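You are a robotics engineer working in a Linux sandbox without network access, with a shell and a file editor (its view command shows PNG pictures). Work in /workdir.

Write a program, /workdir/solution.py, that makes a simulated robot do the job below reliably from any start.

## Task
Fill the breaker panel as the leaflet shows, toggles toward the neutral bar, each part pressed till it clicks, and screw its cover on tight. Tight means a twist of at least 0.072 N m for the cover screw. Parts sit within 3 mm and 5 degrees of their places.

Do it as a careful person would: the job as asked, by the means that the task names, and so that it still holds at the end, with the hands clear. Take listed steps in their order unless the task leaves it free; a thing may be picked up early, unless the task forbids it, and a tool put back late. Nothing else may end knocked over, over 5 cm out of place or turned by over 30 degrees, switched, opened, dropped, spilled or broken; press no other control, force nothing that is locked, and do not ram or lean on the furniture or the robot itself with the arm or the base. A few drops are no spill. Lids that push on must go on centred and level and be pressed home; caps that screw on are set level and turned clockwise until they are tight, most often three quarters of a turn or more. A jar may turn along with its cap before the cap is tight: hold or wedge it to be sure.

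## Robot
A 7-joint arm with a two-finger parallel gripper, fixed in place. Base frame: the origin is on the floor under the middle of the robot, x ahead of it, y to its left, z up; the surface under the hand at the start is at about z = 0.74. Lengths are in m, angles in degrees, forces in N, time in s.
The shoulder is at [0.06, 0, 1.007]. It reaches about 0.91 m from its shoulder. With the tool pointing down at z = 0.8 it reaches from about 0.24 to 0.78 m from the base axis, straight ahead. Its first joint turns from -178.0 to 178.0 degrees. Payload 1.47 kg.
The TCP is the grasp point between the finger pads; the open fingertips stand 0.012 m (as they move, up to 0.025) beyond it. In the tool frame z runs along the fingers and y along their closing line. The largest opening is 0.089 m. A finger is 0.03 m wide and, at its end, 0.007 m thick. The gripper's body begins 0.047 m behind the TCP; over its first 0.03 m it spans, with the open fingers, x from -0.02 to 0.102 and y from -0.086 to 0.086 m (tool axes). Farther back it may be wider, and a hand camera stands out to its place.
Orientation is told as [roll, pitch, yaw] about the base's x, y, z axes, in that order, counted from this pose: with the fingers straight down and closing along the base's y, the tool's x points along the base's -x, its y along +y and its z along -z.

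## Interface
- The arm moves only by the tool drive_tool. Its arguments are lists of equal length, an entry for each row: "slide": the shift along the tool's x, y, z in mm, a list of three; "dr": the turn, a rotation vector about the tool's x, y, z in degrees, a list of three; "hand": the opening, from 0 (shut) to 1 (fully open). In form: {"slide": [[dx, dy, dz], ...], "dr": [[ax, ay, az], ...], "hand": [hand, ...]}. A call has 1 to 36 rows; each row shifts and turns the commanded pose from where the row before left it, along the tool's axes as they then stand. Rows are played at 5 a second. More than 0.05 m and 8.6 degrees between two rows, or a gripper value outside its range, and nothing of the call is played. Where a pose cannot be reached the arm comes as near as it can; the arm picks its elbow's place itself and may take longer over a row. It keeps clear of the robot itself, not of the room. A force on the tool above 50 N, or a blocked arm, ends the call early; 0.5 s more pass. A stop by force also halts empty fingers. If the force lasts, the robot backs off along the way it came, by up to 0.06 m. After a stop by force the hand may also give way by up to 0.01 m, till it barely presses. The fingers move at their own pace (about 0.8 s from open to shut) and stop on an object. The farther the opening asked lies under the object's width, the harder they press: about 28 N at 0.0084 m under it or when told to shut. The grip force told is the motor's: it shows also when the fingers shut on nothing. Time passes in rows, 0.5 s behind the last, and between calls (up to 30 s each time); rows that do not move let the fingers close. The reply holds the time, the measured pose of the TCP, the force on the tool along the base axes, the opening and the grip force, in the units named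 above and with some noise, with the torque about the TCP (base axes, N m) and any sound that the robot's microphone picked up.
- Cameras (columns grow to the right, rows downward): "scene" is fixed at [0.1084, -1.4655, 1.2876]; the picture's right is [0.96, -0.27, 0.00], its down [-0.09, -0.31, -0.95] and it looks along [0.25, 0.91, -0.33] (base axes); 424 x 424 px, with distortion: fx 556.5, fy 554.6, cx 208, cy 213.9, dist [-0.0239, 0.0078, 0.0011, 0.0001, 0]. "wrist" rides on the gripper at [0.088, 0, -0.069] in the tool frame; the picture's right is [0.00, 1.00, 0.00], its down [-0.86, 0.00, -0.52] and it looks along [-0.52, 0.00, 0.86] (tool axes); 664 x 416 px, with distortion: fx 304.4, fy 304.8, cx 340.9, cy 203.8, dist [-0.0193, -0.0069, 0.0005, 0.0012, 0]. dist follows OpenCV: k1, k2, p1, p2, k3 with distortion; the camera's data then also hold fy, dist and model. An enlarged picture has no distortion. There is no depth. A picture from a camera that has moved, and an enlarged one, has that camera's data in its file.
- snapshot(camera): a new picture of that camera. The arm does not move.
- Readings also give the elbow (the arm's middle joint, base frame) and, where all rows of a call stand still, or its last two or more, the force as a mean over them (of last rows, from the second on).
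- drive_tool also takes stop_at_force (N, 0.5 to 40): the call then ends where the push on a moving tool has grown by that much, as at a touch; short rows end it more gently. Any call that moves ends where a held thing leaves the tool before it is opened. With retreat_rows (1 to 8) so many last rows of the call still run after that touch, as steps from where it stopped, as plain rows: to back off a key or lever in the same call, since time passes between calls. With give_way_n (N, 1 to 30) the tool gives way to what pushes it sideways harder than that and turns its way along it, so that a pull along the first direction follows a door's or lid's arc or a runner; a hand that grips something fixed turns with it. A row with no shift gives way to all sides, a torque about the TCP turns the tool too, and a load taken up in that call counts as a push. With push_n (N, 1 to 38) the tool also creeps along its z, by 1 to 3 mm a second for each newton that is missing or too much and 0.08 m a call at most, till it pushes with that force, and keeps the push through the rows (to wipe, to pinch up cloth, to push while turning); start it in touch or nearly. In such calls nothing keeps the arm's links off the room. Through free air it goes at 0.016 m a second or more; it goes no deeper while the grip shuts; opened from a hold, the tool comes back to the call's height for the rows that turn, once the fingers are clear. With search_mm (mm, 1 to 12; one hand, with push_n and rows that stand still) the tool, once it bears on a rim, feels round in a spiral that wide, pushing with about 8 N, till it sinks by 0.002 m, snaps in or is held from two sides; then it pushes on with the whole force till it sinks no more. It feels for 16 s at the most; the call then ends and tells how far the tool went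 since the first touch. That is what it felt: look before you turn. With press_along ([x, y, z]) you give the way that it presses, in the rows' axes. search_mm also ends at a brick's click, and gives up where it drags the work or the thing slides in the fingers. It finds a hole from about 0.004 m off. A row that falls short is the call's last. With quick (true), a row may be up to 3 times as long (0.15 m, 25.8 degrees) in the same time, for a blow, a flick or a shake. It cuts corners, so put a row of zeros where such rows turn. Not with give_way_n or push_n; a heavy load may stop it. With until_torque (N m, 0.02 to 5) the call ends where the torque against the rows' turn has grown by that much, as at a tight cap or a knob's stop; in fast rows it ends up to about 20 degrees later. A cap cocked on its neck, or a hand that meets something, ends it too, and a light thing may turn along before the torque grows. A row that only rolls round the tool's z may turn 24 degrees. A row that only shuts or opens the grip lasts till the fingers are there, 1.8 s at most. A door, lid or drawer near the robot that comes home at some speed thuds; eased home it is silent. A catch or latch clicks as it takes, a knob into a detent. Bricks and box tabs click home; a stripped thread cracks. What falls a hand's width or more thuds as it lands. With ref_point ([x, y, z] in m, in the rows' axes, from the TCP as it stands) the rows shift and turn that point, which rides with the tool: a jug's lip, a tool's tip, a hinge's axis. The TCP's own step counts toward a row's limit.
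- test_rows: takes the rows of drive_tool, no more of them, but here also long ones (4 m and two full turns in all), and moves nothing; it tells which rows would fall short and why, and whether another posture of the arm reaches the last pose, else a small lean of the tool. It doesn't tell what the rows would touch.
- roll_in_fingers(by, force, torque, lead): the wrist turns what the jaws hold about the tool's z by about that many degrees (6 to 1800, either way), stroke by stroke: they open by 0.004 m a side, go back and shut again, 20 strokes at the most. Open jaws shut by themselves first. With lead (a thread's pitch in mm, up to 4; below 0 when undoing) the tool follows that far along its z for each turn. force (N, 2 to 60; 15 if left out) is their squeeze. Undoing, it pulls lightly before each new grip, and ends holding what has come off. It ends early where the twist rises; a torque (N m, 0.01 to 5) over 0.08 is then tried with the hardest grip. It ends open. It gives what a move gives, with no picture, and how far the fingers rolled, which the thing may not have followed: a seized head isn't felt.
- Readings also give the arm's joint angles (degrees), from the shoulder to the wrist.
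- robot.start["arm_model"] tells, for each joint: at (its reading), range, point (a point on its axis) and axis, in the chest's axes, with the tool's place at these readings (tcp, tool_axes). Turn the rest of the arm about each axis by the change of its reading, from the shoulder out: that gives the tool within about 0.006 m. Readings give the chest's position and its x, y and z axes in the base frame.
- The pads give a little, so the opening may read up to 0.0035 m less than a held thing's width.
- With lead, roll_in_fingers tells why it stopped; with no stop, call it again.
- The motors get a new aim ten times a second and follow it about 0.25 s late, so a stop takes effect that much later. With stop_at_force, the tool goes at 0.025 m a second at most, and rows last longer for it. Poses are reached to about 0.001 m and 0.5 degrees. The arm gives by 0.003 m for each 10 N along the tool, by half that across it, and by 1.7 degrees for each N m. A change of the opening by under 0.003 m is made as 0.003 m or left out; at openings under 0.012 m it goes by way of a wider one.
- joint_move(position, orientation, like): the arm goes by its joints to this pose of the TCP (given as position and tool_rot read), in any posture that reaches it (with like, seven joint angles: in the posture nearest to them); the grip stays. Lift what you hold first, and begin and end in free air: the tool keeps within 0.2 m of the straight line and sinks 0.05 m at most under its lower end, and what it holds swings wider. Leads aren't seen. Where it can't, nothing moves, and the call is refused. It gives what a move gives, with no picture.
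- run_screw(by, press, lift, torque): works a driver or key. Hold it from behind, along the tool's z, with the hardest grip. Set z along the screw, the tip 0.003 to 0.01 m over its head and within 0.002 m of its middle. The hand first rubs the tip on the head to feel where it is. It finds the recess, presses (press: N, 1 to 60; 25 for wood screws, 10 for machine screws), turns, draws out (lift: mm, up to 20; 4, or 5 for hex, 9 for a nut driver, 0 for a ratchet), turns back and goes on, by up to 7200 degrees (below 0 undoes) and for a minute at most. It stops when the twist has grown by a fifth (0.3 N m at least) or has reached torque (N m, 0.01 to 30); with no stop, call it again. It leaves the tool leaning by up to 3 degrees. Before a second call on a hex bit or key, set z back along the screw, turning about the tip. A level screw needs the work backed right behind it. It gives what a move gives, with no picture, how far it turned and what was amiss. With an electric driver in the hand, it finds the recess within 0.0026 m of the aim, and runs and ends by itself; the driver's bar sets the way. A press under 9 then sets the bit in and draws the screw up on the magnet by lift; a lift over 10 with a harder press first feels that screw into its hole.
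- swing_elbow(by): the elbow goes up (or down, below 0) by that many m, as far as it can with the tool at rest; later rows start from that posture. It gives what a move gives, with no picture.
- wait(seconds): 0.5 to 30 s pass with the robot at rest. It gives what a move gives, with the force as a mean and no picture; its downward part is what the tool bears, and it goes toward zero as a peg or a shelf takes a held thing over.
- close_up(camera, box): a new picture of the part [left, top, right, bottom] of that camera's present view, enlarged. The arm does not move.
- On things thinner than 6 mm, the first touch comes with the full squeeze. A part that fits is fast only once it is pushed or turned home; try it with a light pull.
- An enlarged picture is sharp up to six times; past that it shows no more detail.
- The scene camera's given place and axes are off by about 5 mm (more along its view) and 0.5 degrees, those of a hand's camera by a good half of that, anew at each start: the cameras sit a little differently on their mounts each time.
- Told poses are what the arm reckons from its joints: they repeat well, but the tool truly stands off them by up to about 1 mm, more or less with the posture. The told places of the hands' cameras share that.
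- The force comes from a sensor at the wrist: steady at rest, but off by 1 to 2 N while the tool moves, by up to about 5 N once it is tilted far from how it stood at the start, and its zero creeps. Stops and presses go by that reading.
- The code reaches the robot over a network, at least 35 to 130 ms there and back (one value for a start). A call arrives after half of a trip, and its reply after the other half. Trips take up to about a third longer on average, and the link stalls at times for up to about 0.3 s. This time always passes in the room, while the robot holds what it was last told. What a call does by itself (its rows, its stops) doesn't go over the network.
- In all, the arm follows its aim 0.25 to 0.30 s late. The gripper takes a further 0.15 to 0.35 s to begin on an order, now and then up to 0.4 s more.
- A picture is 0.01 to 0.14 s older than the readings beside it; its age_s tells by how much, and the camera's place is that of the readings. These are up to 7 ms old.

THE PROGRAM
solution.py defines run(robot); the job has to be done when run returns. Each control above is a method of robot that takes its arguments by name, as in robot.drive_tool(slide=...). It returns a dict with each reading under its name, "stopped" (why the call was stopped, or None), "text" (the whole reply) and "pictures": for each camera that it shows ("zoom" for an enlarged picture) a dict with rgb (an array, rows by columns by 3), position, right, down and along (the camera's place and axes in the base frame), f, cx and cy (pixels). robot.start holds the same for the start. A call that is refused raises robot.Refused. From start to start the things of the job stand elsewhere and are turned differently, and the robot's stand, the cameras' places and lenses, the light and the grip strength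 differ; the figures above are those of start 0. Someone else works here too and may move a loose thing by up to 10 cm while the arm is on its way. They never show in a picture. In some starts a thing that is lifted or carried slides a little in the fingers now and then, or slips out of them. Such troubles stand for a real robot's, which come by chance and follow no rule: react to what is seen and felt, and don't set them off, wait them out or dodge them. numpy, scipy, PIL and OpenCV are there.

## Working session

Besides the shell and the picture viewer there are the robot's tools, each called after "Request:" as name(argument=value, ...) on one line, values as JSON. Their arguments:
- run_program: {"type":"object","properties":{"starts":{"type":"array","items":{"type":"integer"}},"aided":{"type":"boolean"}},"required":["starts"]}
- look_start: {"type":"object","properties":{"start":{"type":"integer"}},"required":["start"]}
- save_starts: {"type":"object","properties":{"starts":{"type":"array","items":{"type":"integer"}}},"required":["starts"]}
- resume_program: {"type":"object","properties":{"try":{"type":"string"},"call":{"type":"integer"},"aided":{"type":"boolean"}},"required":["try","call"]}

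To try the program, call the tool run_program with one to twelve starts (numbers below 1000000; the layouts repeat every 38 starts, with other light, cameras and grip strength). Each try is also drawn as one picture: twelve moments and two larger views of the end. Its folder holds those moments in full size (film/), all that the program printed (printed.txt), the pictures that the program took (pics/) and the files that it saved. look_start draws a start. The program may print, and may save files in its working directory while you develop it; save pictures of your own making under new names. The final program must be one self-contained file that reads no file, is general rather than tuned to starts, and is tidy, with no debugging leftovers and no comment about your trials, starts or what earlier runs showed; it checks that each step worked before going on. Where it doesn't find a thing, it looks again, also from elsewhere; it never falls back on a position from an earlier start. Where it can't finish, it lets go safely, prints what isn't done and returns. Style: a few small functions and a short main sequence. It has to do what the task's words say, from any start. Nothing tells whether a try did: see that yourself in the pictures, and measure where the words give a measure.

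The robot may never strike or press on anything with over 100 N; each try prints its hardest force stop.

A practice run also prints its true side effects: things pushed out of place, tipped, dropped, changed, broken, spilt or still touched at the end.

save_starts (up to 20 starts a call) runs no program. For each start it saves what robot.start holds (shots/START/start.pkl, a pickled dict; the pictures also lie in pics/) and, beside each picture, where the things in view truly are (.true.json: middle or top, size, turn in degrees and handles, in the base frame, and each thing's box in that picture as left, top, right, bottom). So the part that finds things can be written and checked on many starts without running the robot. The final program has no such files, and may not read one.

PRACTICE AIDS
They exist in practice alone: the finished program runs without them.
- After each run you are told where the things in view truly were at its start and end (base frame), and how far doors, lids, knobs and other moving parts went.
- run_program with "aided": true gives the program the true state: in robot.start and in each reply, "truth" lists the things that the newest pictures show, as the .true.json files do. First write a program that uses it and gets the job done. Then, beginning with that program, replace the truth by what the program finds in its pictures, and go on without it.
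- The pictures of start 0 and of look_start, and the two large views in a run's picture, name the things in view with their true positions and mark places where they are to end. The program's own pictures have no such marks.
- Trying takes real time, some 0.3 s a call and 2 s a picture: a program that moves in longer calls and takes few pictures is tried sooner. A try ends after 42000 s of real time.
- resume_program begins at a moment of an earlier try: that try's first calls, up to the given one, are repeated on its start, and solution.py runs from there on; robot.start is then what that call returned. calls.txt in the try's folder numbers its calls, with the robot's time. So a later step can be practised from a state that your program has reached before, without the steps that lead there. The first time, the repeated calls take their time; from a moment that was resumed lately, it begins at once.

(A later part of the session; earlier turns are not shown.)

```bash
cd /workdir && wc -l src/*.py && ls dev runs | head -100
```

```text
   99 src/a_geom.py
  219 src/b_shapes.py
  463 src/c_vision.py
   92 src/cc_stray.py
  208 src/d_arm.py
  163 src/e_bench.py
  343 src/f_handling.py
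  224 src/g_job.py
 1811 total
dev:
F
arm1.py
base0.py
calib.pkl
debug.py
exp0.py
exp1.py
full.py
kin0.py
lib.py
look0.py
m1.py
m2.py
m3.py
m4.py
m5.py
m6.py
m7.py
m8.py
m9.py
meas1.py
meas2.py
mont.py
panels.pkl
scenes.pkl
show.py
sub.py
survey.py
t_box.py
t_chg.py
t_dims.py
t_hand.py
t_panel.py
t_plan.py
t_scr.py
t_screw.py
t_sp.py
t_spot.py
t_stray.py
t_way.py
tr.sh
util.py
x.py

runs:
002_start1
003_start0
004_start4
005_start9
006_start0
007_start9
008_start9
009_start9
010_start9
011_start9
012_start9
013_start9
014_start9
015_start9
016_start9
017_start14
017_start4
018_start14
019_start0
019_start1
019_start10
019_start12
019_start14
019_start2
019_start3
019_start4
019_start5
019_start6
019_start7
019_start8
020_start11
020_start12
020_start13
020_start14
020_start15
020_start16
020_start17
020_start18
020_start19
020_start4
020_start8
020_start9
021_start15
021_start16
021_start18
021_start9
022_start9
023_start13
023_start15
023_start16
023_start17
023_start18
023_start9
024_start13
```

```bash
cd /workdir && cat src/f_handling.py
```

```text
# ---------------------------------------------------------------- taking and putting down

PLAY, HOVER, STEEPEST = 12.0, 75.0, 77.0
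Grip = collections.namedtuple("Grip", "pose width flaw play", defaults=[PLAY])
SIGHT = unit([-88, 0, 85])


def pinches(middle, across, width, depths, sides=(0,), angles=range(0, 360, 15), rolls=(0, 180), flaw=0):
    """Tool poses in a thing's frame that close across it; the first depth and the first side are the best."""
    axes = frame(middle, across, -UP if across[2] == 0 else [1, 0, 0])
    return [Grip(axes @ turn(y=angle) @ turn(z=roll) @ shift(side, 0, depth - tip_reach(width)), width,
                 flaw + abs(depth - depths[0]) + abs(side - sides[0]) / 2)
            for depth, side, angle, roll in itertools.product(depths, sides, angles, rolls)]


# The grips by which the parts are fitted.
FITTING = {BAR: pinches([0, 0, 0], [1, 0, 0], 12, [0], angles=[0]),
           **dict.fromkeys([BREAKER, BLANK], pinches([0, 0, 53], [1, 0, 0], 38, [7], [5], angles=[0], rolls=[180])),
           COVER: pinches([HANDLE, 0, 12], [1, 0, 0], 12, [3], angles=[0]),
           SCREW: pinches([0, 0, 0], [0, 1, 0], 9, [3], [12.5], angles=[-80], rolls=[180])}


def is_sound(shape, grip):
    """Whether both pads bear on the thing, and nothing else of the hand comes near it."""
    hand, tip = hand_shape(grip.width + 6), tip_reach(grip.width)
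    for side in (1 - grip.width / 2, grip.width / 2 - 1):
        pad = [[x, side, tip - back] for x in range(-14, 15, 2) for back in range(1, 30, 2)]
        if 4 * np.sum(shape.distance(at(grip.pose, pad)) < 0) < 45:
            return False
    return min(shape.distance(at(grip.pose, hand.points)).min(),
               hand.distance(at(inv(grip.pose), shape.points)).min()) > 1.4


def scoops(bench, screw, margin):
    """Grips of a lying screw with the fingertips just off what it lies on; it turns to fit as they shut."""
    ends, reach = at(screw.pose, [[0, 0, 0], [0, 0, -15]]), tip_reach(9)
    tilts = [(pitch, 0) for pitch in range(-32, 33, 8)] + list(itertools.product((0, 16, -16), (12, -12)))
    for spin, (pitch, lean) in itertools.product(square_spins(bench), tilts):
        axes = shift(*ends[0]) @ turn(z=spin) @ DOWN @ turn(y=pitch) @ turn(x=lean)
        spread, askew = at(inv(axes) @ screw.pose, SCREW.corners)[:, 1], abs(axes[:3, 1] @ screw.pose[:3, 2])
        opening = round(np.ptp(spread) + 5)
        for side, rise in itertools.product(np.arange(-13.5, 14, 1.5), (0, 2, 5)):
            pose = axes @ shift(side, (spread.max() + spread.min()) / 2, -reach)
            pose = pose @ shift(z=(screw.lowest + rise - hand_at(pose, opening).lowest) / pose[2, 2])
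            x, _, z = at(inv(pose), ends).T
            head, tip = np.minimum(15 - np.abs(x), reach - z)
            hold = min(head, tip + 2 if askew > 0.75 else 4, 4)
            if hold >= 1.5:
                flaw = 6 * (4 - hold) + 8 * askew + abs(lean) / 3 + abs(side) / 10 + bench.rng.uniform(0, 3)
                yield Grip(inv(screw.pose) @ shift(z=margin + 0.1) @ pose, 9, flaw, opening - 9)


def square_spins(bench):
    """Headings all round, among them those that are square to the panel."""
    return heading(bench.panel.pose[:3, 0]) + np.arange(0, 360, 15)


@functools.lru_cache(maxsize=None)
def grips_for(shape):
    """All the ways to hold a thing of that shape."""
    if shape is COVER:
        grips = (pinches([HANDLE, 0, 12], [1, 0, 0], 12, (6, 2, -2, -5), (0, 8, -8))
                 + pinches([HANDLE, 0, 12], [0, 1, 0], 48, (6, 2, -2, -5), (0, 6, -6), flaw=10))
    elif shape is BAR:
        shape = Shape(BAR.solids[:1])
        grips = [grip._replace(flaw=grip.flaw + 20 * (grip.pose[1, :3] @ SIGHT) ** 8)
                 for y in (0, 15, -15, 30, -30) for across, width in (([1, 0, 0], 12), ([0, 0, 1], 16))
                 for grip in pinches([0, y, 0], across, width, (3, -1, -5, -9), flaw=abs(y) / 5)]
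    else:
        grips = (pinches([0, 0, 26], [1, 0, 0], 72, (7, 2, -2, -6), (0, 7, -7))
                 + pinches([0, 0, 53], [1, 0, 0], 38, (6, 1, -3, -7), (0, 5, -5, 10, -10), flaw=15)
                 + pinches([12, 0, 30], [0, 0, 1], 60, (7, 2, -2, -6), (0, 6, -6, 12, -12), flaw=20))
        for x, z in ((0, 50), (22, 25), (-22, 25), (0, 15)):
            grips += pinches([x, 0, z], [0, 1, 0], 24, (8, 0), flaw=25)
    grips = [grip for grip in grips if is_sound(shape, grip)]
    return grips + [grip._replace(flaw=grip.flaw + 30, play=6) for grip in grips]


def slant(pose):
    """How far the tool is tilted from straight down."""
    return np.degrees(np.arccos(np.clip(-pose[2, 2], -1, 1)))


def backed_off(pose):
    return pose @ shift(z=-HOVER)


def lifted(pose):
    return shift(z=HOVER) @ pose


def has_access(bench, place, grip, obstacles, margin):
    """Whether the hand can work by a grip on a thing at a place, with the ways to it from behind and above free."""
    pose, kinematics = place @ grip.pose, bench.arm.kinematics
    shut = hand_at(pose, grip.width)
    if shut.lowest < TABLE + 1.4 or clearance(shut, obstacles, margin, table=False) < margin:
        return False
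    ways = between(backed_off(pose), pose, 19)[::-1] + between(pose, lifted(pose), 25)
    if any(clearance(hand_at(stop, grip.width + grip.play), obstacles, margin, table=False) < margin for stop in ways):
        return False
    joints = kinematics.posture(pose)
    return (joints is not None and clearance(kinematics.wrist(joints), obstacles) > 15
            and all(kinematics.follow(stop, joints) is not None
                    for stop in (backed_off(pose), lifted(pose), shift(z=-8) @ pose)))


def usable(bench, thing, grips, rest, margin):
    """The grips, the best first, by which a thing can be taken as it lies and be put down as rest lies."""
    slants = np.array([[slant(lying.pose @ grip.pose) for lying in (thing, rest)] for grip in grips])
    for n in np.argsort([grip.flaw for grip in grips] + (slants ** 2).sum(1) / 200):
        if (slants[n].max() < STEEPEST and hand_at(rest.pose @ grips[n].pose, grips[n].width).lowest > TABLE + 1.4
                and has_access(bench, thing.pose, grips[n], bench.obstacles(thing), margin)):
            yield grips[n]


def free_places(bench, thing):
    """Open places on the table: roomy, near, away from the table's edge and not beyond the panel, if may be."""
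    places = Chart(shift(z=TABLE + 2), (150, 700), (-600, 600), 20).points.reshape(-1, 3)
    room = np.min([other.shape.distance(at(inv(other.pose), places)) for other in bench.obstacles(thing)], 0)
    edge = inset(bench.table, places)
    reach = np.linalg.norm((places - bench.arm.kinematics.points[0])[:, :2], axis=1)
    back = inv(bench.panel.pose)
    beyond = PANEL.screen(at(back, places), at(back, [*thing.middle[:2], TABLE + 2])) > 0
    cost = (np.abs(reach - 450) / 6 + np.linalg.norm(places - thing.middle, axis=1) / 15
            - np.minimum(room, 90) - np.minimum(edge, 150) / 2 + 40 * beyond)
    cost[np.minimum(room, edge) < thing.shape.radius + 5] = np.inf
    for _ in range(8):
        if np.isfinite(cost.min()):
            place = places[cost.argmin()]
            cost[np.linalg.norm(places - place, axis=1) < 60] = np.inf
            yield place - 2 * UP


def stagings(bench, thing, grip, rest):
    """Where a thing held by a grip can be put down turned by rest."""
    for place in free_places(bench, thing):
        outward = unit((place - bench.arm.kinematics.points[0]) * [1, 1, 0])
        staged = [resting(thing.kind, turn(z=angle) @ rest, place) for angle in range(0, 360, 30)]
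        for goal in sorted(staged, key=lambda goal: -outward @ (goal.pose @ grip.pose)[:3, :3] @ [1, 0, 3]):
            if has_access(bench, goal.pose, grip._replace(play=PLAY), bench.obstacles(thing), 10):
                yield goal


def next_rests(thing):
    """How a thing is to be put down next on its way to standing upright."""
    if thing.shape is BAR and abs(thing.pose[2, 1]) < 0.5 and thing.pose[2, 2] < 0.5:
        return ON_SIDE
    return UPRIGHT


def ways_on(bench, thing, margin):
    """Grips that bring a thing nearer to its place, each with the rest that follows (None for the place)."""
    if thing.stray and thing.shape is not COVER:
        return
    if thing.pose[2, 2] > 0.5 or thing.shape is SCREW:
        yield from ((grip, None) for grip in usable(bench, thing, FITTING[thing.shape], thing, margin))
        return
    yield from ways_over(bench, thing, next_rests(thing), margin)


def ways_over(bench, thing, rests, margin):
    """The best few grips that take a thing over into each of the rests."""
    grips = list(scoops(bench, thing, margin)) if thing.shape is SCREW else grips_for(thing.shape)
    for rest in rests:
        after = resting(thing.kind, rest, TABLE * UP)
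        for grip in itertools.islice(usable(bench, thing, grips, after, margin), 6):
            yield grip, rest


def ways_out(thing, obstacles):
    """The best level shifts of a thing with their merits: not blocked, and ending with much room round it."""
    probes = np.vstack([ring(thing.shape.radius + more, z) for more, z in ((3, 1), (9, 1), (12, 10), (22, 10), (32, 10))])

    def merit(way):
        block = min(clearance(thing.moved(shift(*way * share + 2 * UP)), obstacles, 0) for share in np.arange(1, 9) / 8)
        room = np.min([other.shape.distance(at(inv(other.pose), probes + thing.middle + way)) for other in obstacles], 0)
        return np.sum(room > 1) + 8 * block - np.linalg.norm(way) / 10

    ways = np.vstack([ring(length, 0) for length in (18, 30, 50, 80)])
    return sorted(zip(map(merit, ways), ways), key=lambda pair: -pair[0])[:12]


def sweeps(bench, thing):
    """Ways to move a thing with a fingertip behind it or on its top: merit, grip, shift and number of strokes."""
    centre = np.zeros(3) if thing.shape is SCREW else thing.shape.middle
    top = at(thing.pose, centre) + 200 * thing.shape.screen(centre[None], centre + 200 * thing.pose[2, :3])[0] * UP
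    corners = at(thing.pose, thing.shape.corners) - thing.middle
    for (merit, way), spin, finger in itertools.product(ways_out(thing, bench.obstacles(thing)), square_spins(bench), (0, 1, -1)):
        axes, ahead, width = turn(z=spin) @ DOWN, unit(way), 50 * abs(finger)
        tool = axes @ shift(0, finger * (width / 2 + 3.5), -tip_reach(width))
        half, along = np.array([15, 3.5 if finger else 7]), np.abs(ahead @ axes[:3, :2]) + 1e-6
        behind = [*thing.middle[:2], thing.lowest + 1.6] + ahead * ((corners @ ahead).min() - half @ along - 2)
        for side in (0, 4, -4):
            pose = shift(*behind + side * cross(UP, ahead)) @ tool
            yield merit + 10 + half[::-1] @ along - abs(side), Grip(pose, width, 0, 0), way, 1
        for back in range(-12, 13, 3):
            pose = shift(*top - back * np.sign(ahead @ axes[:3, 0]) * axes[:3, 0]) @ tool
            yield merit + min((half + [back, 0]) / along) / 2, Grip(pose, width, 0, 0), way, 3


def sweep(bench, thing):
    """Moves a thing that can't be gripped toward the open."""
    arm, others = bench.arm, bench.obstacles(thing)
    for _, grip, way, strokes in sorted(sweeps(bench, thing), key=lambda option: bench.rng.uniform(0, 5) - option[0]):
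        if all(has_access(bench, shift(*way * share), grip, others, 1.2) for share in (0, 1, 0.7, 0.4, 0.2)):
            arm.grip(grip.width)
            bench.hover(grip.pose, lifted)
            for _ in range(strokes):
                if not arm.move(shift(z=6) @ grip.pose, 5, stop_at_force=4):
                    arm.move(shift(z=-4) @ grip.pose, 1, stop_at_force=3)
                    arm.move(shift(*way - (strokes > 1) * UP) @ arm.aim, 3, stop_at_force=15)
                arm.move(shift(z=8) @ arm.aim)
            arm.move(lifted(arm.aim), 10)
            return


def next_move(bench, thing):
    """The grip to take a thing by, and where to put it down if it can't go to its place yet."""
    aside, margins = sorted(KINDS[thing.kind].rests, key=lambda rest: -rest[2, :3] @ thing.pose[2, :3]), (5, 1.2)
    if thing.shape is SCREW:
        aside, margins = [shift(*-thing.pose[:3, 3]) @ thing.pose], (2.4, 1.4)
    for grip, rest in itertools.chain(ways_on(bench, thing, 5), ways_on(bench, thing, 1.5),
                                      *[ways_over(bench, thing, aside, margin) for margin in margins]):
        if rest is None:
            return grip, None
        for goal in itertools.islice(stagings(bench, thing, grip, rest), 24):
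            with bench.without(thing):
                if thing.shape is SCREW or any(ways_on(bench, goal, 5)):
                    return grip, goal
    sweep(bench, thing)
    raise Trouble(f"the {thing.kind} part could not be gripped where it lay")


def locate(bench, known, kind):
    """The handiest of the known parts of a kind, as it lies now."""
    if kind == "screw":
        known.sort(key=lambda thing: thing.stray)
    else:
        known = sorted(known, key=lambda t: np.linalg.norm(t.middle[:2]) - 1000 * t.pose[2, 2] - 3000 * t.stray)[:1]
    for old in known:
        thing = old if old.stray and kind != "screw" else inspect(bench, old)
        bench.loose.remove(old)
        if thing:
            bench.loose.append(thing)
            return thing
    raise Trouble(f"no {kind} part is in sight")


def take(bench, thing, grip):
    """Checks a thing's place from just behind the grip, and grips it."""
    arm, others = bench.arm, bench.obstacles(thing)
    arm.grip(grip.width + grip.play)
    bench.hover(thing.pose @ grip.pose, backed_off)
    view = bench.picture(thing.middle, thing.shape.radius + 10)
    slack = 1.5 if thing.shape is SCREW else 4
    if not thing.stray and refit(thing, [view], (slack, slack, 0, 0, 0, 3), others) < 0.45:
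        raise Trouble(f"the {thing.kind} part is not where it was")
    pose = thing.pose @ grip.pose
    if arm.move(shift(z=2 * (thing.shape is SCREW)) @ pose, 5, stop_at_force=5):
        raise Trouble(f"something is in the way to the {thing.kind} part")
    if thing.shape is SCREW:
        arm.move(shift(z=-5) @ pose, 1, stop_at_force=2)
    arm.grip(0)
    scooped = thing.shape is SCREW and grip.flaw > 0
    if not (3.5 < arm.width < 19 if scooped else abs(arm.width - grip.width) < (5.5 if thing.stray else 3)):
        raise Trouble(f"the fingers missed the {thing.kind} part")
    bench.loose.remove(thing)
    arm.load, bench.taken_at = Thing(thing.kind, thing.shape, inv(grip.pose)), pose


def carry(bench, goal):
    """Takes the load over its goal."""
    arm = bench.arm
    pose = goal @ inv(arm.load.pose)
    if not arm.glide([pose, backed_off(pose)], bench.obstacles()):
        arm.move(lifted(arm.aim), 15)
        bench.hover(pose, lifted)


def check_load(bench):
    """Sees how the load sits in the fingers; gives that view."""
    arm = bench.arm
    view = bench.picture(at(arm.pose, arm.load.middle), arm.load.shape.radius + 25)
    held = arm.load.moved(view.hand.pose)
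    slack = (0, 0.3, 2.1, 0, 2, 0) if held.shape is SCREW else (4, 1, 4, 0, 6, 0)
    if refit(held, [view], slack, axes=view.hand.pose) < 0.55:
        raise Trouble(f"the {held.kind} part has shifted in the fingers")
    arm.load = held.moved(inv(view.hand.pose))
    return view


def release(bench, things, play=PLAY):
    """Opens the fingers, notes the load among the things, and backs off."""
    arm = bench.arm
    things.append(arm.load.moved(arm.pose))
    arm.load = None
    arm.grip(arm.width + play)
    arm.move(backed_off(arm.aim), 15)
    return things[-1]


def put(bench, goal):
    """Sets the load down on the table."""
    arm = bench.arm
    carry(bench, goal.pose)
    if goal.shape is not SCREW:
        check_load(bench)
    pose = goal.pose @ inv(arm.load.pose)
    if arm.move(shift(z=18 if goal.shape is SCREW else 10) @ pose, 5, stop_at_force=5):
        raise Trouble(f"something is in the way of the {goal.kind} part")
    arm.move(shift(z=-3) @ pose, 1, stop_at_force=2.5)
    thing = release(bench, bench.loose)
    thing.pose = goal.pose
    return thing


def fetch(bench, kind):
    """Gets a part into the hand as it is to be fitted, by way of the table as often as that takes."""
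    thing = locate(bench, [thing for thing in bench.loose if thing.kind == kind], kind)
    for _ in range(5):
        grip, goal = next_move(bench, thing)
        take(bench, thing, grip)
        if goal is None:
            return
        unsure, thing = thing.stray or thing.shape is SCREW, put(bench, goal)
        if unsure:
            thing = locate(bench, [thing], kind)
    raise Trouble(f"the {kind} part does not come upright")


def recover(bench):
    """Puts a load back where it was taken, and gets the hand clear."""
    arm = bench.arm
    if arm.load:
        arm.move(lifted(arm.aim), 10)
        bench.hover(bench.taken_at, lifted)
        arm.move(shift(z=-3) @ bench.taken_at, 3, stop_at_force=3)
        release(bench, bench.loose)
    elif arm.pose[2, 3] < TABLE + 110:
        arm.grip(min(89, arm.width + PLAY))
        arm.move(backed_off(arm.aim), 10)
```

```bash
cd /workdir && cat src/e_bench.py src/g_job.py
```

```text
# ---------------------------------------------------------------- looking

STAND = Thing("stand", Shape([cuboid((-200, 150), 130, (0, 750)), cuboid((-30, 150), 90, (750, 1060))]), np.eye(4))


class Bench:
    """The arm, its camera, and all that is known to be on the table."""

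    def __init__(self, robot):
        self.robot, self.arm, self.fix, self.rng = robot, Arm(robot), np.eye(4), np.random.default_rng(0)
        self.lens = robot.start["pictures"]["wrist"]
        self.mounts = [inv(self.arm.pose) @ told_pose(self.lens)]
        self.panel, self.before, self.table, self.fixed, self.loose = None, None, None, [STAND], []
        self.wanted, self.surveys, self.taken_at, self.wary = ["cover", *LEAFLET_ORDER, "bar"], 0, None, False

    @property
    def mount(self):
        """The camera's told pose in the tool frame."""
        return np.mean(self.mounts, axis=0)

    def obstacles(self, but=None):
        return [thing for thing in self.fixed + self.loose if thing is not but]

    @contextlib.contextmanager
    def without(self, thing):
        loose, self.loose = self.loose, [other for other in self.loose if other is not thing]
        try:
            yield
        finally:
            self.loose = loose

    def hover(self, pose, away):
        """Goes to the place away from a pose, in a posture from which the arm gets to the pose."""
        kinematics = self.arm.kinematics
        joints = kinematics.posture(pose)
        joints = None if joints is None else kinematics.follow(away(pose), joints)
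        if joints is None:
            raise Trouble("the place is out of reach")
        self.arm.travel(joints, self.obstacles())

    def picture(self, target=None, half=None):
        """A picture of all that lies within half of the target, or of the whole view."""
        size = np.array(self.lens["rgb"].shape[1::-1])
        low, high = np.zeros(2), size
        if target is not None:
            seen = at(inv(self.arm.pose @ self.mount @ self.fix), target)
            middle = self.lens["f"] * seen[:2] / seen[2] + [self.lens["cx"], self.lens["cy"]]
            span = size * np.clip(self.lens["f"] * half / seen[2] / size[1], 0.08, 0.5)
            low = np.clip(middle - span, 0, size - 2 * span)
            high = low + 2 * span
        picture = self.robot.close_up(camera="wrist", box=np.r_[low, high].round().astype(int).tolist())["pictures"]["zoom"]
        self.mounts.append(inv(self.arm.pose) @ told_pose(picture))
        return View(picture, self.fix, hand_at(told_pose(picture) @ inv(self.mount), self.arm.width))

    def viewpoints(self, target, distance, bearing, lean):
        """Tool poses that see the target in the free part of the picture, the best first.

        The camera sits on the side of the hand that bearing gives and looks down, leaning by lean toward the hand.
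        """
        outward = turn(z=heading(target - self.arm.kinematics.points[0]))
        sight = self.mount @ turn(x=13) @ shift(z=distance)
        options = itertools.product((0, 12, -12, 24, 36, 48), (0, 20, -20, 45, -45, 90, -90, 180))
        for tilt, spin in sorted(options, key=lambda option: 2 * abs(option[0]) + abs(option[1])):
            axes = outward @ turn(y=-tilt) @ inv(outward) @ turn(z=bearing + spin) @ turn(y=lean)
            yield shift(*target) @ axes @ frame([0, 0, 0], [-1, 0, 0], -UP) @ inv(sight)

    def look(self, target, half, distance, bearing=None, lean=0, aside=(0, 0, 0)):
        """Takes the camera over the target, or that far aside of it, for a picture of it."""
        bearing = heading(self.arm.pose[:3, 0]) if bearing is None else bearing
        for pose in (pose for more in (1, 1.2, 1.5) for pose in self.viewpoints(target + aside, more * distance, bearing, lean)):
            joints = self.arm.kinematics.posture(pose)
            if joints is not None and self.arm.room(joints, self.obstacles()) > 25:
                self.arm.travel(joints, self.obstacles())
                return self.picture(target, half)
        raise Trouble("no place to look from")

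    def look_twice(self, target, half, distance, lean=20):
        """Two pictures of the target from different sides."""
        outward = heading(target - self.arm.kinematics.points[0])
        side = np.copysign(50, np.cross(turn(z=outward)[:3, 0], self.arm.pose[:3, 0])[2])
        return [self.look(target, half, distance, outward + angle, lean) for angle in (side, -side)]

    def look_round(self, target, half, distance):
        """Three pictures of the target from all round."""
        outward = heading(target - self.arm.kinematics.points[0])
        return [self.look(target, half, distance, outward + angle, lean) for angle, lean in ((75, 22), (0, -15), (-75, 22))]


def panel_views(bench):
    """Pictures of the panel from all round, always from the same places."""
    pose = bench.panel.pose
    bench.arm.grip(89)
    return [bench.look(at(pose, [0, 0, 20]), 125, distance, heading(pose[:3, 0]) + side, lean, aside * pose[:3, 1])
            for side, distance, lean, aside in ((90, 230, 28, 0), (0, 250, 0, 110), (0, 250, 0, -110),
                                                (0, 250, -22, 0), (-90, 330, -12, 0), (-90, 230, 28, 0))]


def find_panel(bench):
    """Finds the panel, and learns the camera's true place from several views of it."""
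    pose = panel_in(bench.picture())
    for bearing in (0, -45, 45):
        if pose is None:
            pose = panel_in(bench.look(at(turn(z=bearing), [520, 0, TABLE]), 400, 480, bearing))
    if pose is None:
        raise Trouble("the panel is not in sight")
    panel = bench.panel = Thing("panel", PANEL, pose)
    behind = Thing("leaflet", Shape([cuboid((200, 500), 330, (0, 280))]), pose)
    bench.fixed = [STAND, panel, behind]
    bench.before = panel_views(bench)
    if calibrate(panel, bench.before) > 0.8:
        raise Trouble("the views of the panel do not agree")
    view = bench.look(at(pose, [200, 20, 30]), 190, 400, heading(pose[:3, 0]), -20)
    bench.fixed[2] = leaflet_in(view, panel) or behind


def inspect(bench, old):
    """Looks closely at a loose thing; gives it as it lies now, or None."""
    others, reach = bench.obstacles(old), old.shape.radius + 60
    if old.shape is SCREW:
        views = (bench.look_round if old.stray else bench.look_twice)(old.middle, 45, 170)
        return screw_near(views, old, bench.panel, bench.fixed)
    view = bench.look(old.middle, reach, 110 + 1.3 * reach)
    thing = spot([view], old.kind, others, bench.table, near=old.middle)
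    if thing and old.shape is BAR:
        thing = rolled_by_studs(view, thing, others)
    if thing and not bench.wary and edge_quality([view], thing, others) > 0.6:
        return thing
    views = bench.look_round(old.middle, reach, 110 + 1.3 * reach)
    quality = fit(thing, views, ON_TABLE, others, (2, 1)) if thing else 0
    stray = quality < 0.75 and fallen(views, [None] * 3, old.kind, others, old.middle, reach / 2)
    if stray and edge_quality(views, stray, others) > quality + 0.1:
        return stray
    return thing if quality > 0.5 else None


def find_strays(bench, views, kinds):
    """Looks for missing parts in and on the panel, and wherever the views show something like them."""
    close, middle = panel_views(bench), at(bench.panel.pose, PANEL.middle)
    if "cover" not in bench.wanted:
        bench.loose += screws_on(close, bench.before, bench.panel, LID, bench.fixed)
    for kind in kinds:
        thing = fallen(close, bench.before, kind, bench.obstacles(), middle, 100 + KINDS[kind].shape.radius)
        rough = not thing and spot(views, kind, bench.obstacles(), bench.table, least=0.7)
        bench.loose += filter(None, [inspect(bench, rough) if rough else thing])


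def survey(bench):
    """Looks over the whole table, each time from other places, and notes what lies where."""
    pose, (far, aside) = bench.panel.pose, ((140, 0), (170, 50), (110, -50))[bench.surveys % 3]
    bench.surveys += 1
    bench.arm.grip(0)
    views = [bench.look(at(pose, [x, y + aside, 10]), 150, 420, heading(pose[:3, 0]))
             for x, y in ((-120, 350), (far, 350), (far, -30), (-120, -30), (-120, -410), (far, -410))]
    bench.table, bench.loose, missing = bench.table or table_in(views, bench.panel), [], []
    for kind in bench.wanted:
        thing = spot(views, kind, bench.obstacles(), bench.table)
        (bench.loose if thing else missing).append(thing or kind)
    if missing or not bench.wanted:
        find_strays(bench, views, missing)
    bench.loose += clutter_in(views, bench.panel, bench.obstacles(), bench.table)
    bench.loose += screws_in(views, bench.panel, bench.obstacles(), bench.table)


# ---------------------------------------------------------------- the job

ATTEMPTS = 14


def line_up(bench, place, marks=PANEL):
    """The tool's pose that puts the load at a place in the panel, as one picture of it and the marks shows."""
    arm, seen = bench.arm, Thing("panel", marks, bench.panel.pose)
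    view = check_load(bench)
    others = [thing for thing in bench.fixed if marks is PANEL or thing.shape is COVER] + [arm.load.moved(arm.pose)]
    if fit(seen, [view], (0.5, 0.5, 0, 0, 0, 0.1), others, spans=(1.5, 0.8)) > 0.5:
        bench.panel.pose = seen.pose
    return bench.panel.pose @ place @ inv(arm.load.pose)


def press(arm, seat):
    """Presses down toward a seat step by step, yielding sideways; tells whether it clicked."""
    arm.drive([shift(z=10) @ seat] * 2 + [shift(z=6) @ seat])
    for _ in range(14):
        stopped = arm.move(shift(*0.3 * arm.force[:2] * (arm.force[2] > 3), -4) @ arm.aim)
        if "snap" in arm.text:
            arm.move(arm.pose)
            return True
        if stopped or (arm.force[2] > 10 and arm.pose[2, 3] > seat[2, 3] + 3.5):
            break
    return False


def press_home(bench, place, aside=0):
    """Lowers the load, that far aside at first, and presses it into its place till it clicks."""
    arm, kind = bench.arm, bench.arm.load.kind
    beside = shift(0, aside, 14) @ place
    carry(bench, bench.panel.pose @ beside)
    if arm.move(line_up(bench, beside), 5, stop_at_force=5):
        raise Trouble(f"something is in the way of the {kind} part")
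    for x, y in ((0, 0), (0.9, -0.5), (-0.9, -0.5), (0, -1.3), (0, 0.9), (1.5, 0), (-1.5, 0), (0, 0)):
        seat = line_up(bench, shift(x, y) @ place)
        if press(arm, seat):
            bench.wanted.remove(kind)
            release(bench, bench.fixed).pose = bench.panel.pose @ place
            return
        arm.move(shift(z=14) @ seat, 10)
    raise Trouble(f"the {kind} part did not click")


def clear_box(bench):
    """Takes any screw that lies in the box out onto the table."""
    for _ in range(4):
        bench.before = panel_views(bench)
        specks = screws_on(bench.before, [None] * 6, bench.panel, SOCKET, [bench.panel])
        screw = next(filter(None, (inspect(bench, speck) for speck in specks)), None)
        if screw is None:
            return
        bench.loose.append(screw)
        grip, goal = next_move(bench, screw)
        take(bench, screw, grip)
        put(bench, goal)
    raise Trouble("the box does not get empty")


def fit_bar(bench):
    fetch(bench, "bar")
    press_home(bench, shift(TROUGH, 0, 28))


def fit_breaker(bench, kind, y):
    fetch(bench, kind)
    press_home(bench, shift(0, y, SOCKET), aside=-3)


def fit_cover(bench):
    """Lowers the cover over the breakers till it lies on the rim."""
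    arm, place = bench.arm, shift(z=RIM)
    fetch(bench, "cover")
    carry(bench, bench.panel.pose @ place)
    arm.move(shift(z=22) @ line_up(bench, place, ROW), 4, stop_at_force=5)
    for _ in range(5):
        seat = line_up(bench, place, ROW)
        arm.drive([shift(z=20) @ seat] * 2)
        arm.move(shift(z=-5) @ seat, 1.5, stop_at_force=8)
        if arm.pose[2, 3] < seat[2, 3] + 5:
            bench.wanted.remove("cover")
            release(bench, bench.fixed, play=6).pose = bench.panel.pose @ place
            return
        arm.move(shift(z=22) @ seat, 4)
    raise Trouble("the cover does not go over the breakers")


def sink(arm, seat):
    """Feels round for a hole with the load's tip; tells whether it went in."""
    rings = [ring(radius, 0, n=n) for radius, n in ((0, 1), (0.9, 6), (1.7, 12))]
    for offset in np.vstack(rings):
        arm.drive([shift(*offset + 11 * UP) @ seat] * 2)
        arm.move(shift(*offset - 2 * UP) @ seat, 1, stop_at_force=2.5)
        if seat[2, 3] + 1.5 < arm.pose[2, 3] < seat[2, 3] + 5:
            arm.move(shift(z=-3) @ arm.pose, 1, stop_at_force=4)
        if arm.pose[2, 3] < seat[2, 3] + 3.5:
            return True
        arm.move(shift(*offset + 11 * UP) @ seat)
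    return False


def head_height(bench, y):
    """How far the head of the screw in the hole at y stands off the cover; None if no screw stands there."""
    screw = Thing("screw", SCREW, bench.panel.pose @ shift(0, y, LID + 4.5))
    views = bench.look_twice(screw.pose[:3, 3], 25, 150, 30)
    if refit(screw, views, (1, 1, 2.5, 0, 0, 0), bench.fixed) < 0.8:
        return None
    x, off, z = at(inv(bench.panel.pose), screw.pose[:3, 3]) - [0, y, LID + 2]
    return z if np.hypot(x, off) < 2.5 and z < 8 else None


def set_screw(bench, y):
    """Stands a screw in the hole at y."""
    arm = bench.arm
    if not bench.wary:
        bench.before = panel_views(bench)
    fetch(bench, "screw")
    places = [shift(0, y, LID + 7) @ turn(z=angle - np.sign(y) * 90) for angle in (0, 20, -20, 40, -40)]
    place = next((place for place in places if has_access(
        bench, bench.panel.pose @ place, FITTING[SCREW][0], bench.obstacles(), 1)), places[0])
    carry(bench, bench.panel.pose @ place)
    arm.move(shift(z=15) @ line_up(bench, place, ROW), 5, stop_at_force=4)
    if not sink(arm, line_up(bench, place, ROW)):
        raise Trouble("the screw does not go into its hole")
    release(bench, [], play=6)
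    if head_height(bench, y) is None:
        raise Trouble("the screw does not stand in its hole")


def stroke(arm, centre, aside, swing, torque):
    """Turns a head clockwise, held that far aside of the pads' middle; tells whether it soon stood the torque."""
    def arc(angle):
        return [pose @ shift(aside) for pose in between(arm.aim @ shift(-aside), spun(centre, angle))]

    arm.drive(arc(swing))
    arm.grip(0)
    if abs(arm.width - 9) > 2:
        raise Trouble("the fingers missed the screw's head")
    first, stopped = arm.pose, arm.drive(arc(-swing), until_torque=torque)
    held = "torque grew" in (stopped or "") and abs(arm.width - 9) < 2 and gap(first, arm.pose)[1] < 33
    arm.grip(15)
    if not stopped:
        arm.drive(arc(0))
    return held


def straddle(bench, y):
    """Sets the fingertips on the cover round the screw at y; gives the pose that centres them, and x's outward sign."""
    arm, hole = bench.arm, bench.panel.pose @ shift(0, y, LID + tip_reach(9))
    side = np.sign(hole[:2, 1] @ hole[:2, 3])
    centre, outward = hole @ turn(z=90 * side) @ turn(x=180), side * np.sign(y)
    beside = centre @ shift(11 * outward)
    arm.grip(15)
    bench.hover(beside, backed_off)
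    if arm.move(shift(z=4) @ beside, 4, stop_at_force=4):
        raise Trouble("something is in the way to the screw")
    arm.move(shift(z=-4) @ beside, 1, stop_at_force=2)
    centre[2, 3] = arm.pose[2, 3]
    return centre, outward


def tighten(bench, y):
    """Runs the screw at y down in long strokes that pass beside the breakers, and tightens it in short ones."""
    arm = bench.arm
    if head_height(bench, y) is None:
        set_screw(bench, y)
    centre, outward = straddle(bench, y)
    for _ in range(45):
        if all(stroke(arm, centre, 11 * outward, 49, 0.07) for _ in range(2)):
            arm.move(centre @ shift(11 * outward))
            if any(stroke(arm, centre, 3 * outward, 15, torque) for torque in (0.1, 0.1, 0.1, 0.1, 0.09, 0.09)):
                break
    else:
        raise Trouble("the screw does not get tight")
    arm.move(backed_off(arm.aim), 10)
    if (head_height(bench, y) or 0) > 2.5:
        raise Trouble("the screw's head does not lie on the cover")


def begin(bench):
    find_panel(bench)
    survey(bench)


def persist(bench, step, *arguments):
    """Does a step; after each trouble it gets the hand clear, looks at the table anew and tries again."""
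    for attempt in range(ATTEMPTS):
        bench.wary = attempt > 0
        try:
            if attempt and bench.table:
                recover(bench)
                survey(bench)
            step(bench, *arguments)
            return True
        except (Trouble, bench.robot.Refused) as trouble:
            print(f"Trouble: {trouble}.")
    return False


def withdraw(bench):
    """Sets down what is held and takes the hand up."""
    for _ in range(2):
        with contextlib.suppress(Trouble, bench.robot.Refused):
            recover(bench)
            bench.arm.move(bench.arm.raised(bench.arm.aim, 150), 10, stop_at_force=10)
            return


STEPS = [("looking round", begin), ("clearing the box", clear_box), ("the neutral bar", fit_bar),
         *[(f"part {n + 1} of the row", fit_breaker, LEAFLET_ORDER[n], y) for n, y in enumerate(SLOTS)],
         ("the cover", fit_cover),
         ("setting the left screw", set_screw, POST), ("setting the right screw", set_screw, -POST),
         ("tightening the left screw", tighten, POST), ("tightening the right screw", tighten, -POST)]


def run(robot):
    bench, left = Bench(robot), list(STEPS)
    while left and persist(bench, *left[0][1:]):
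        left.pop(0)
    withdraw(bench)
    print("Not done: " + "; ".join(step[0] for step in left) if left else "The panel is filled and closed.")
```

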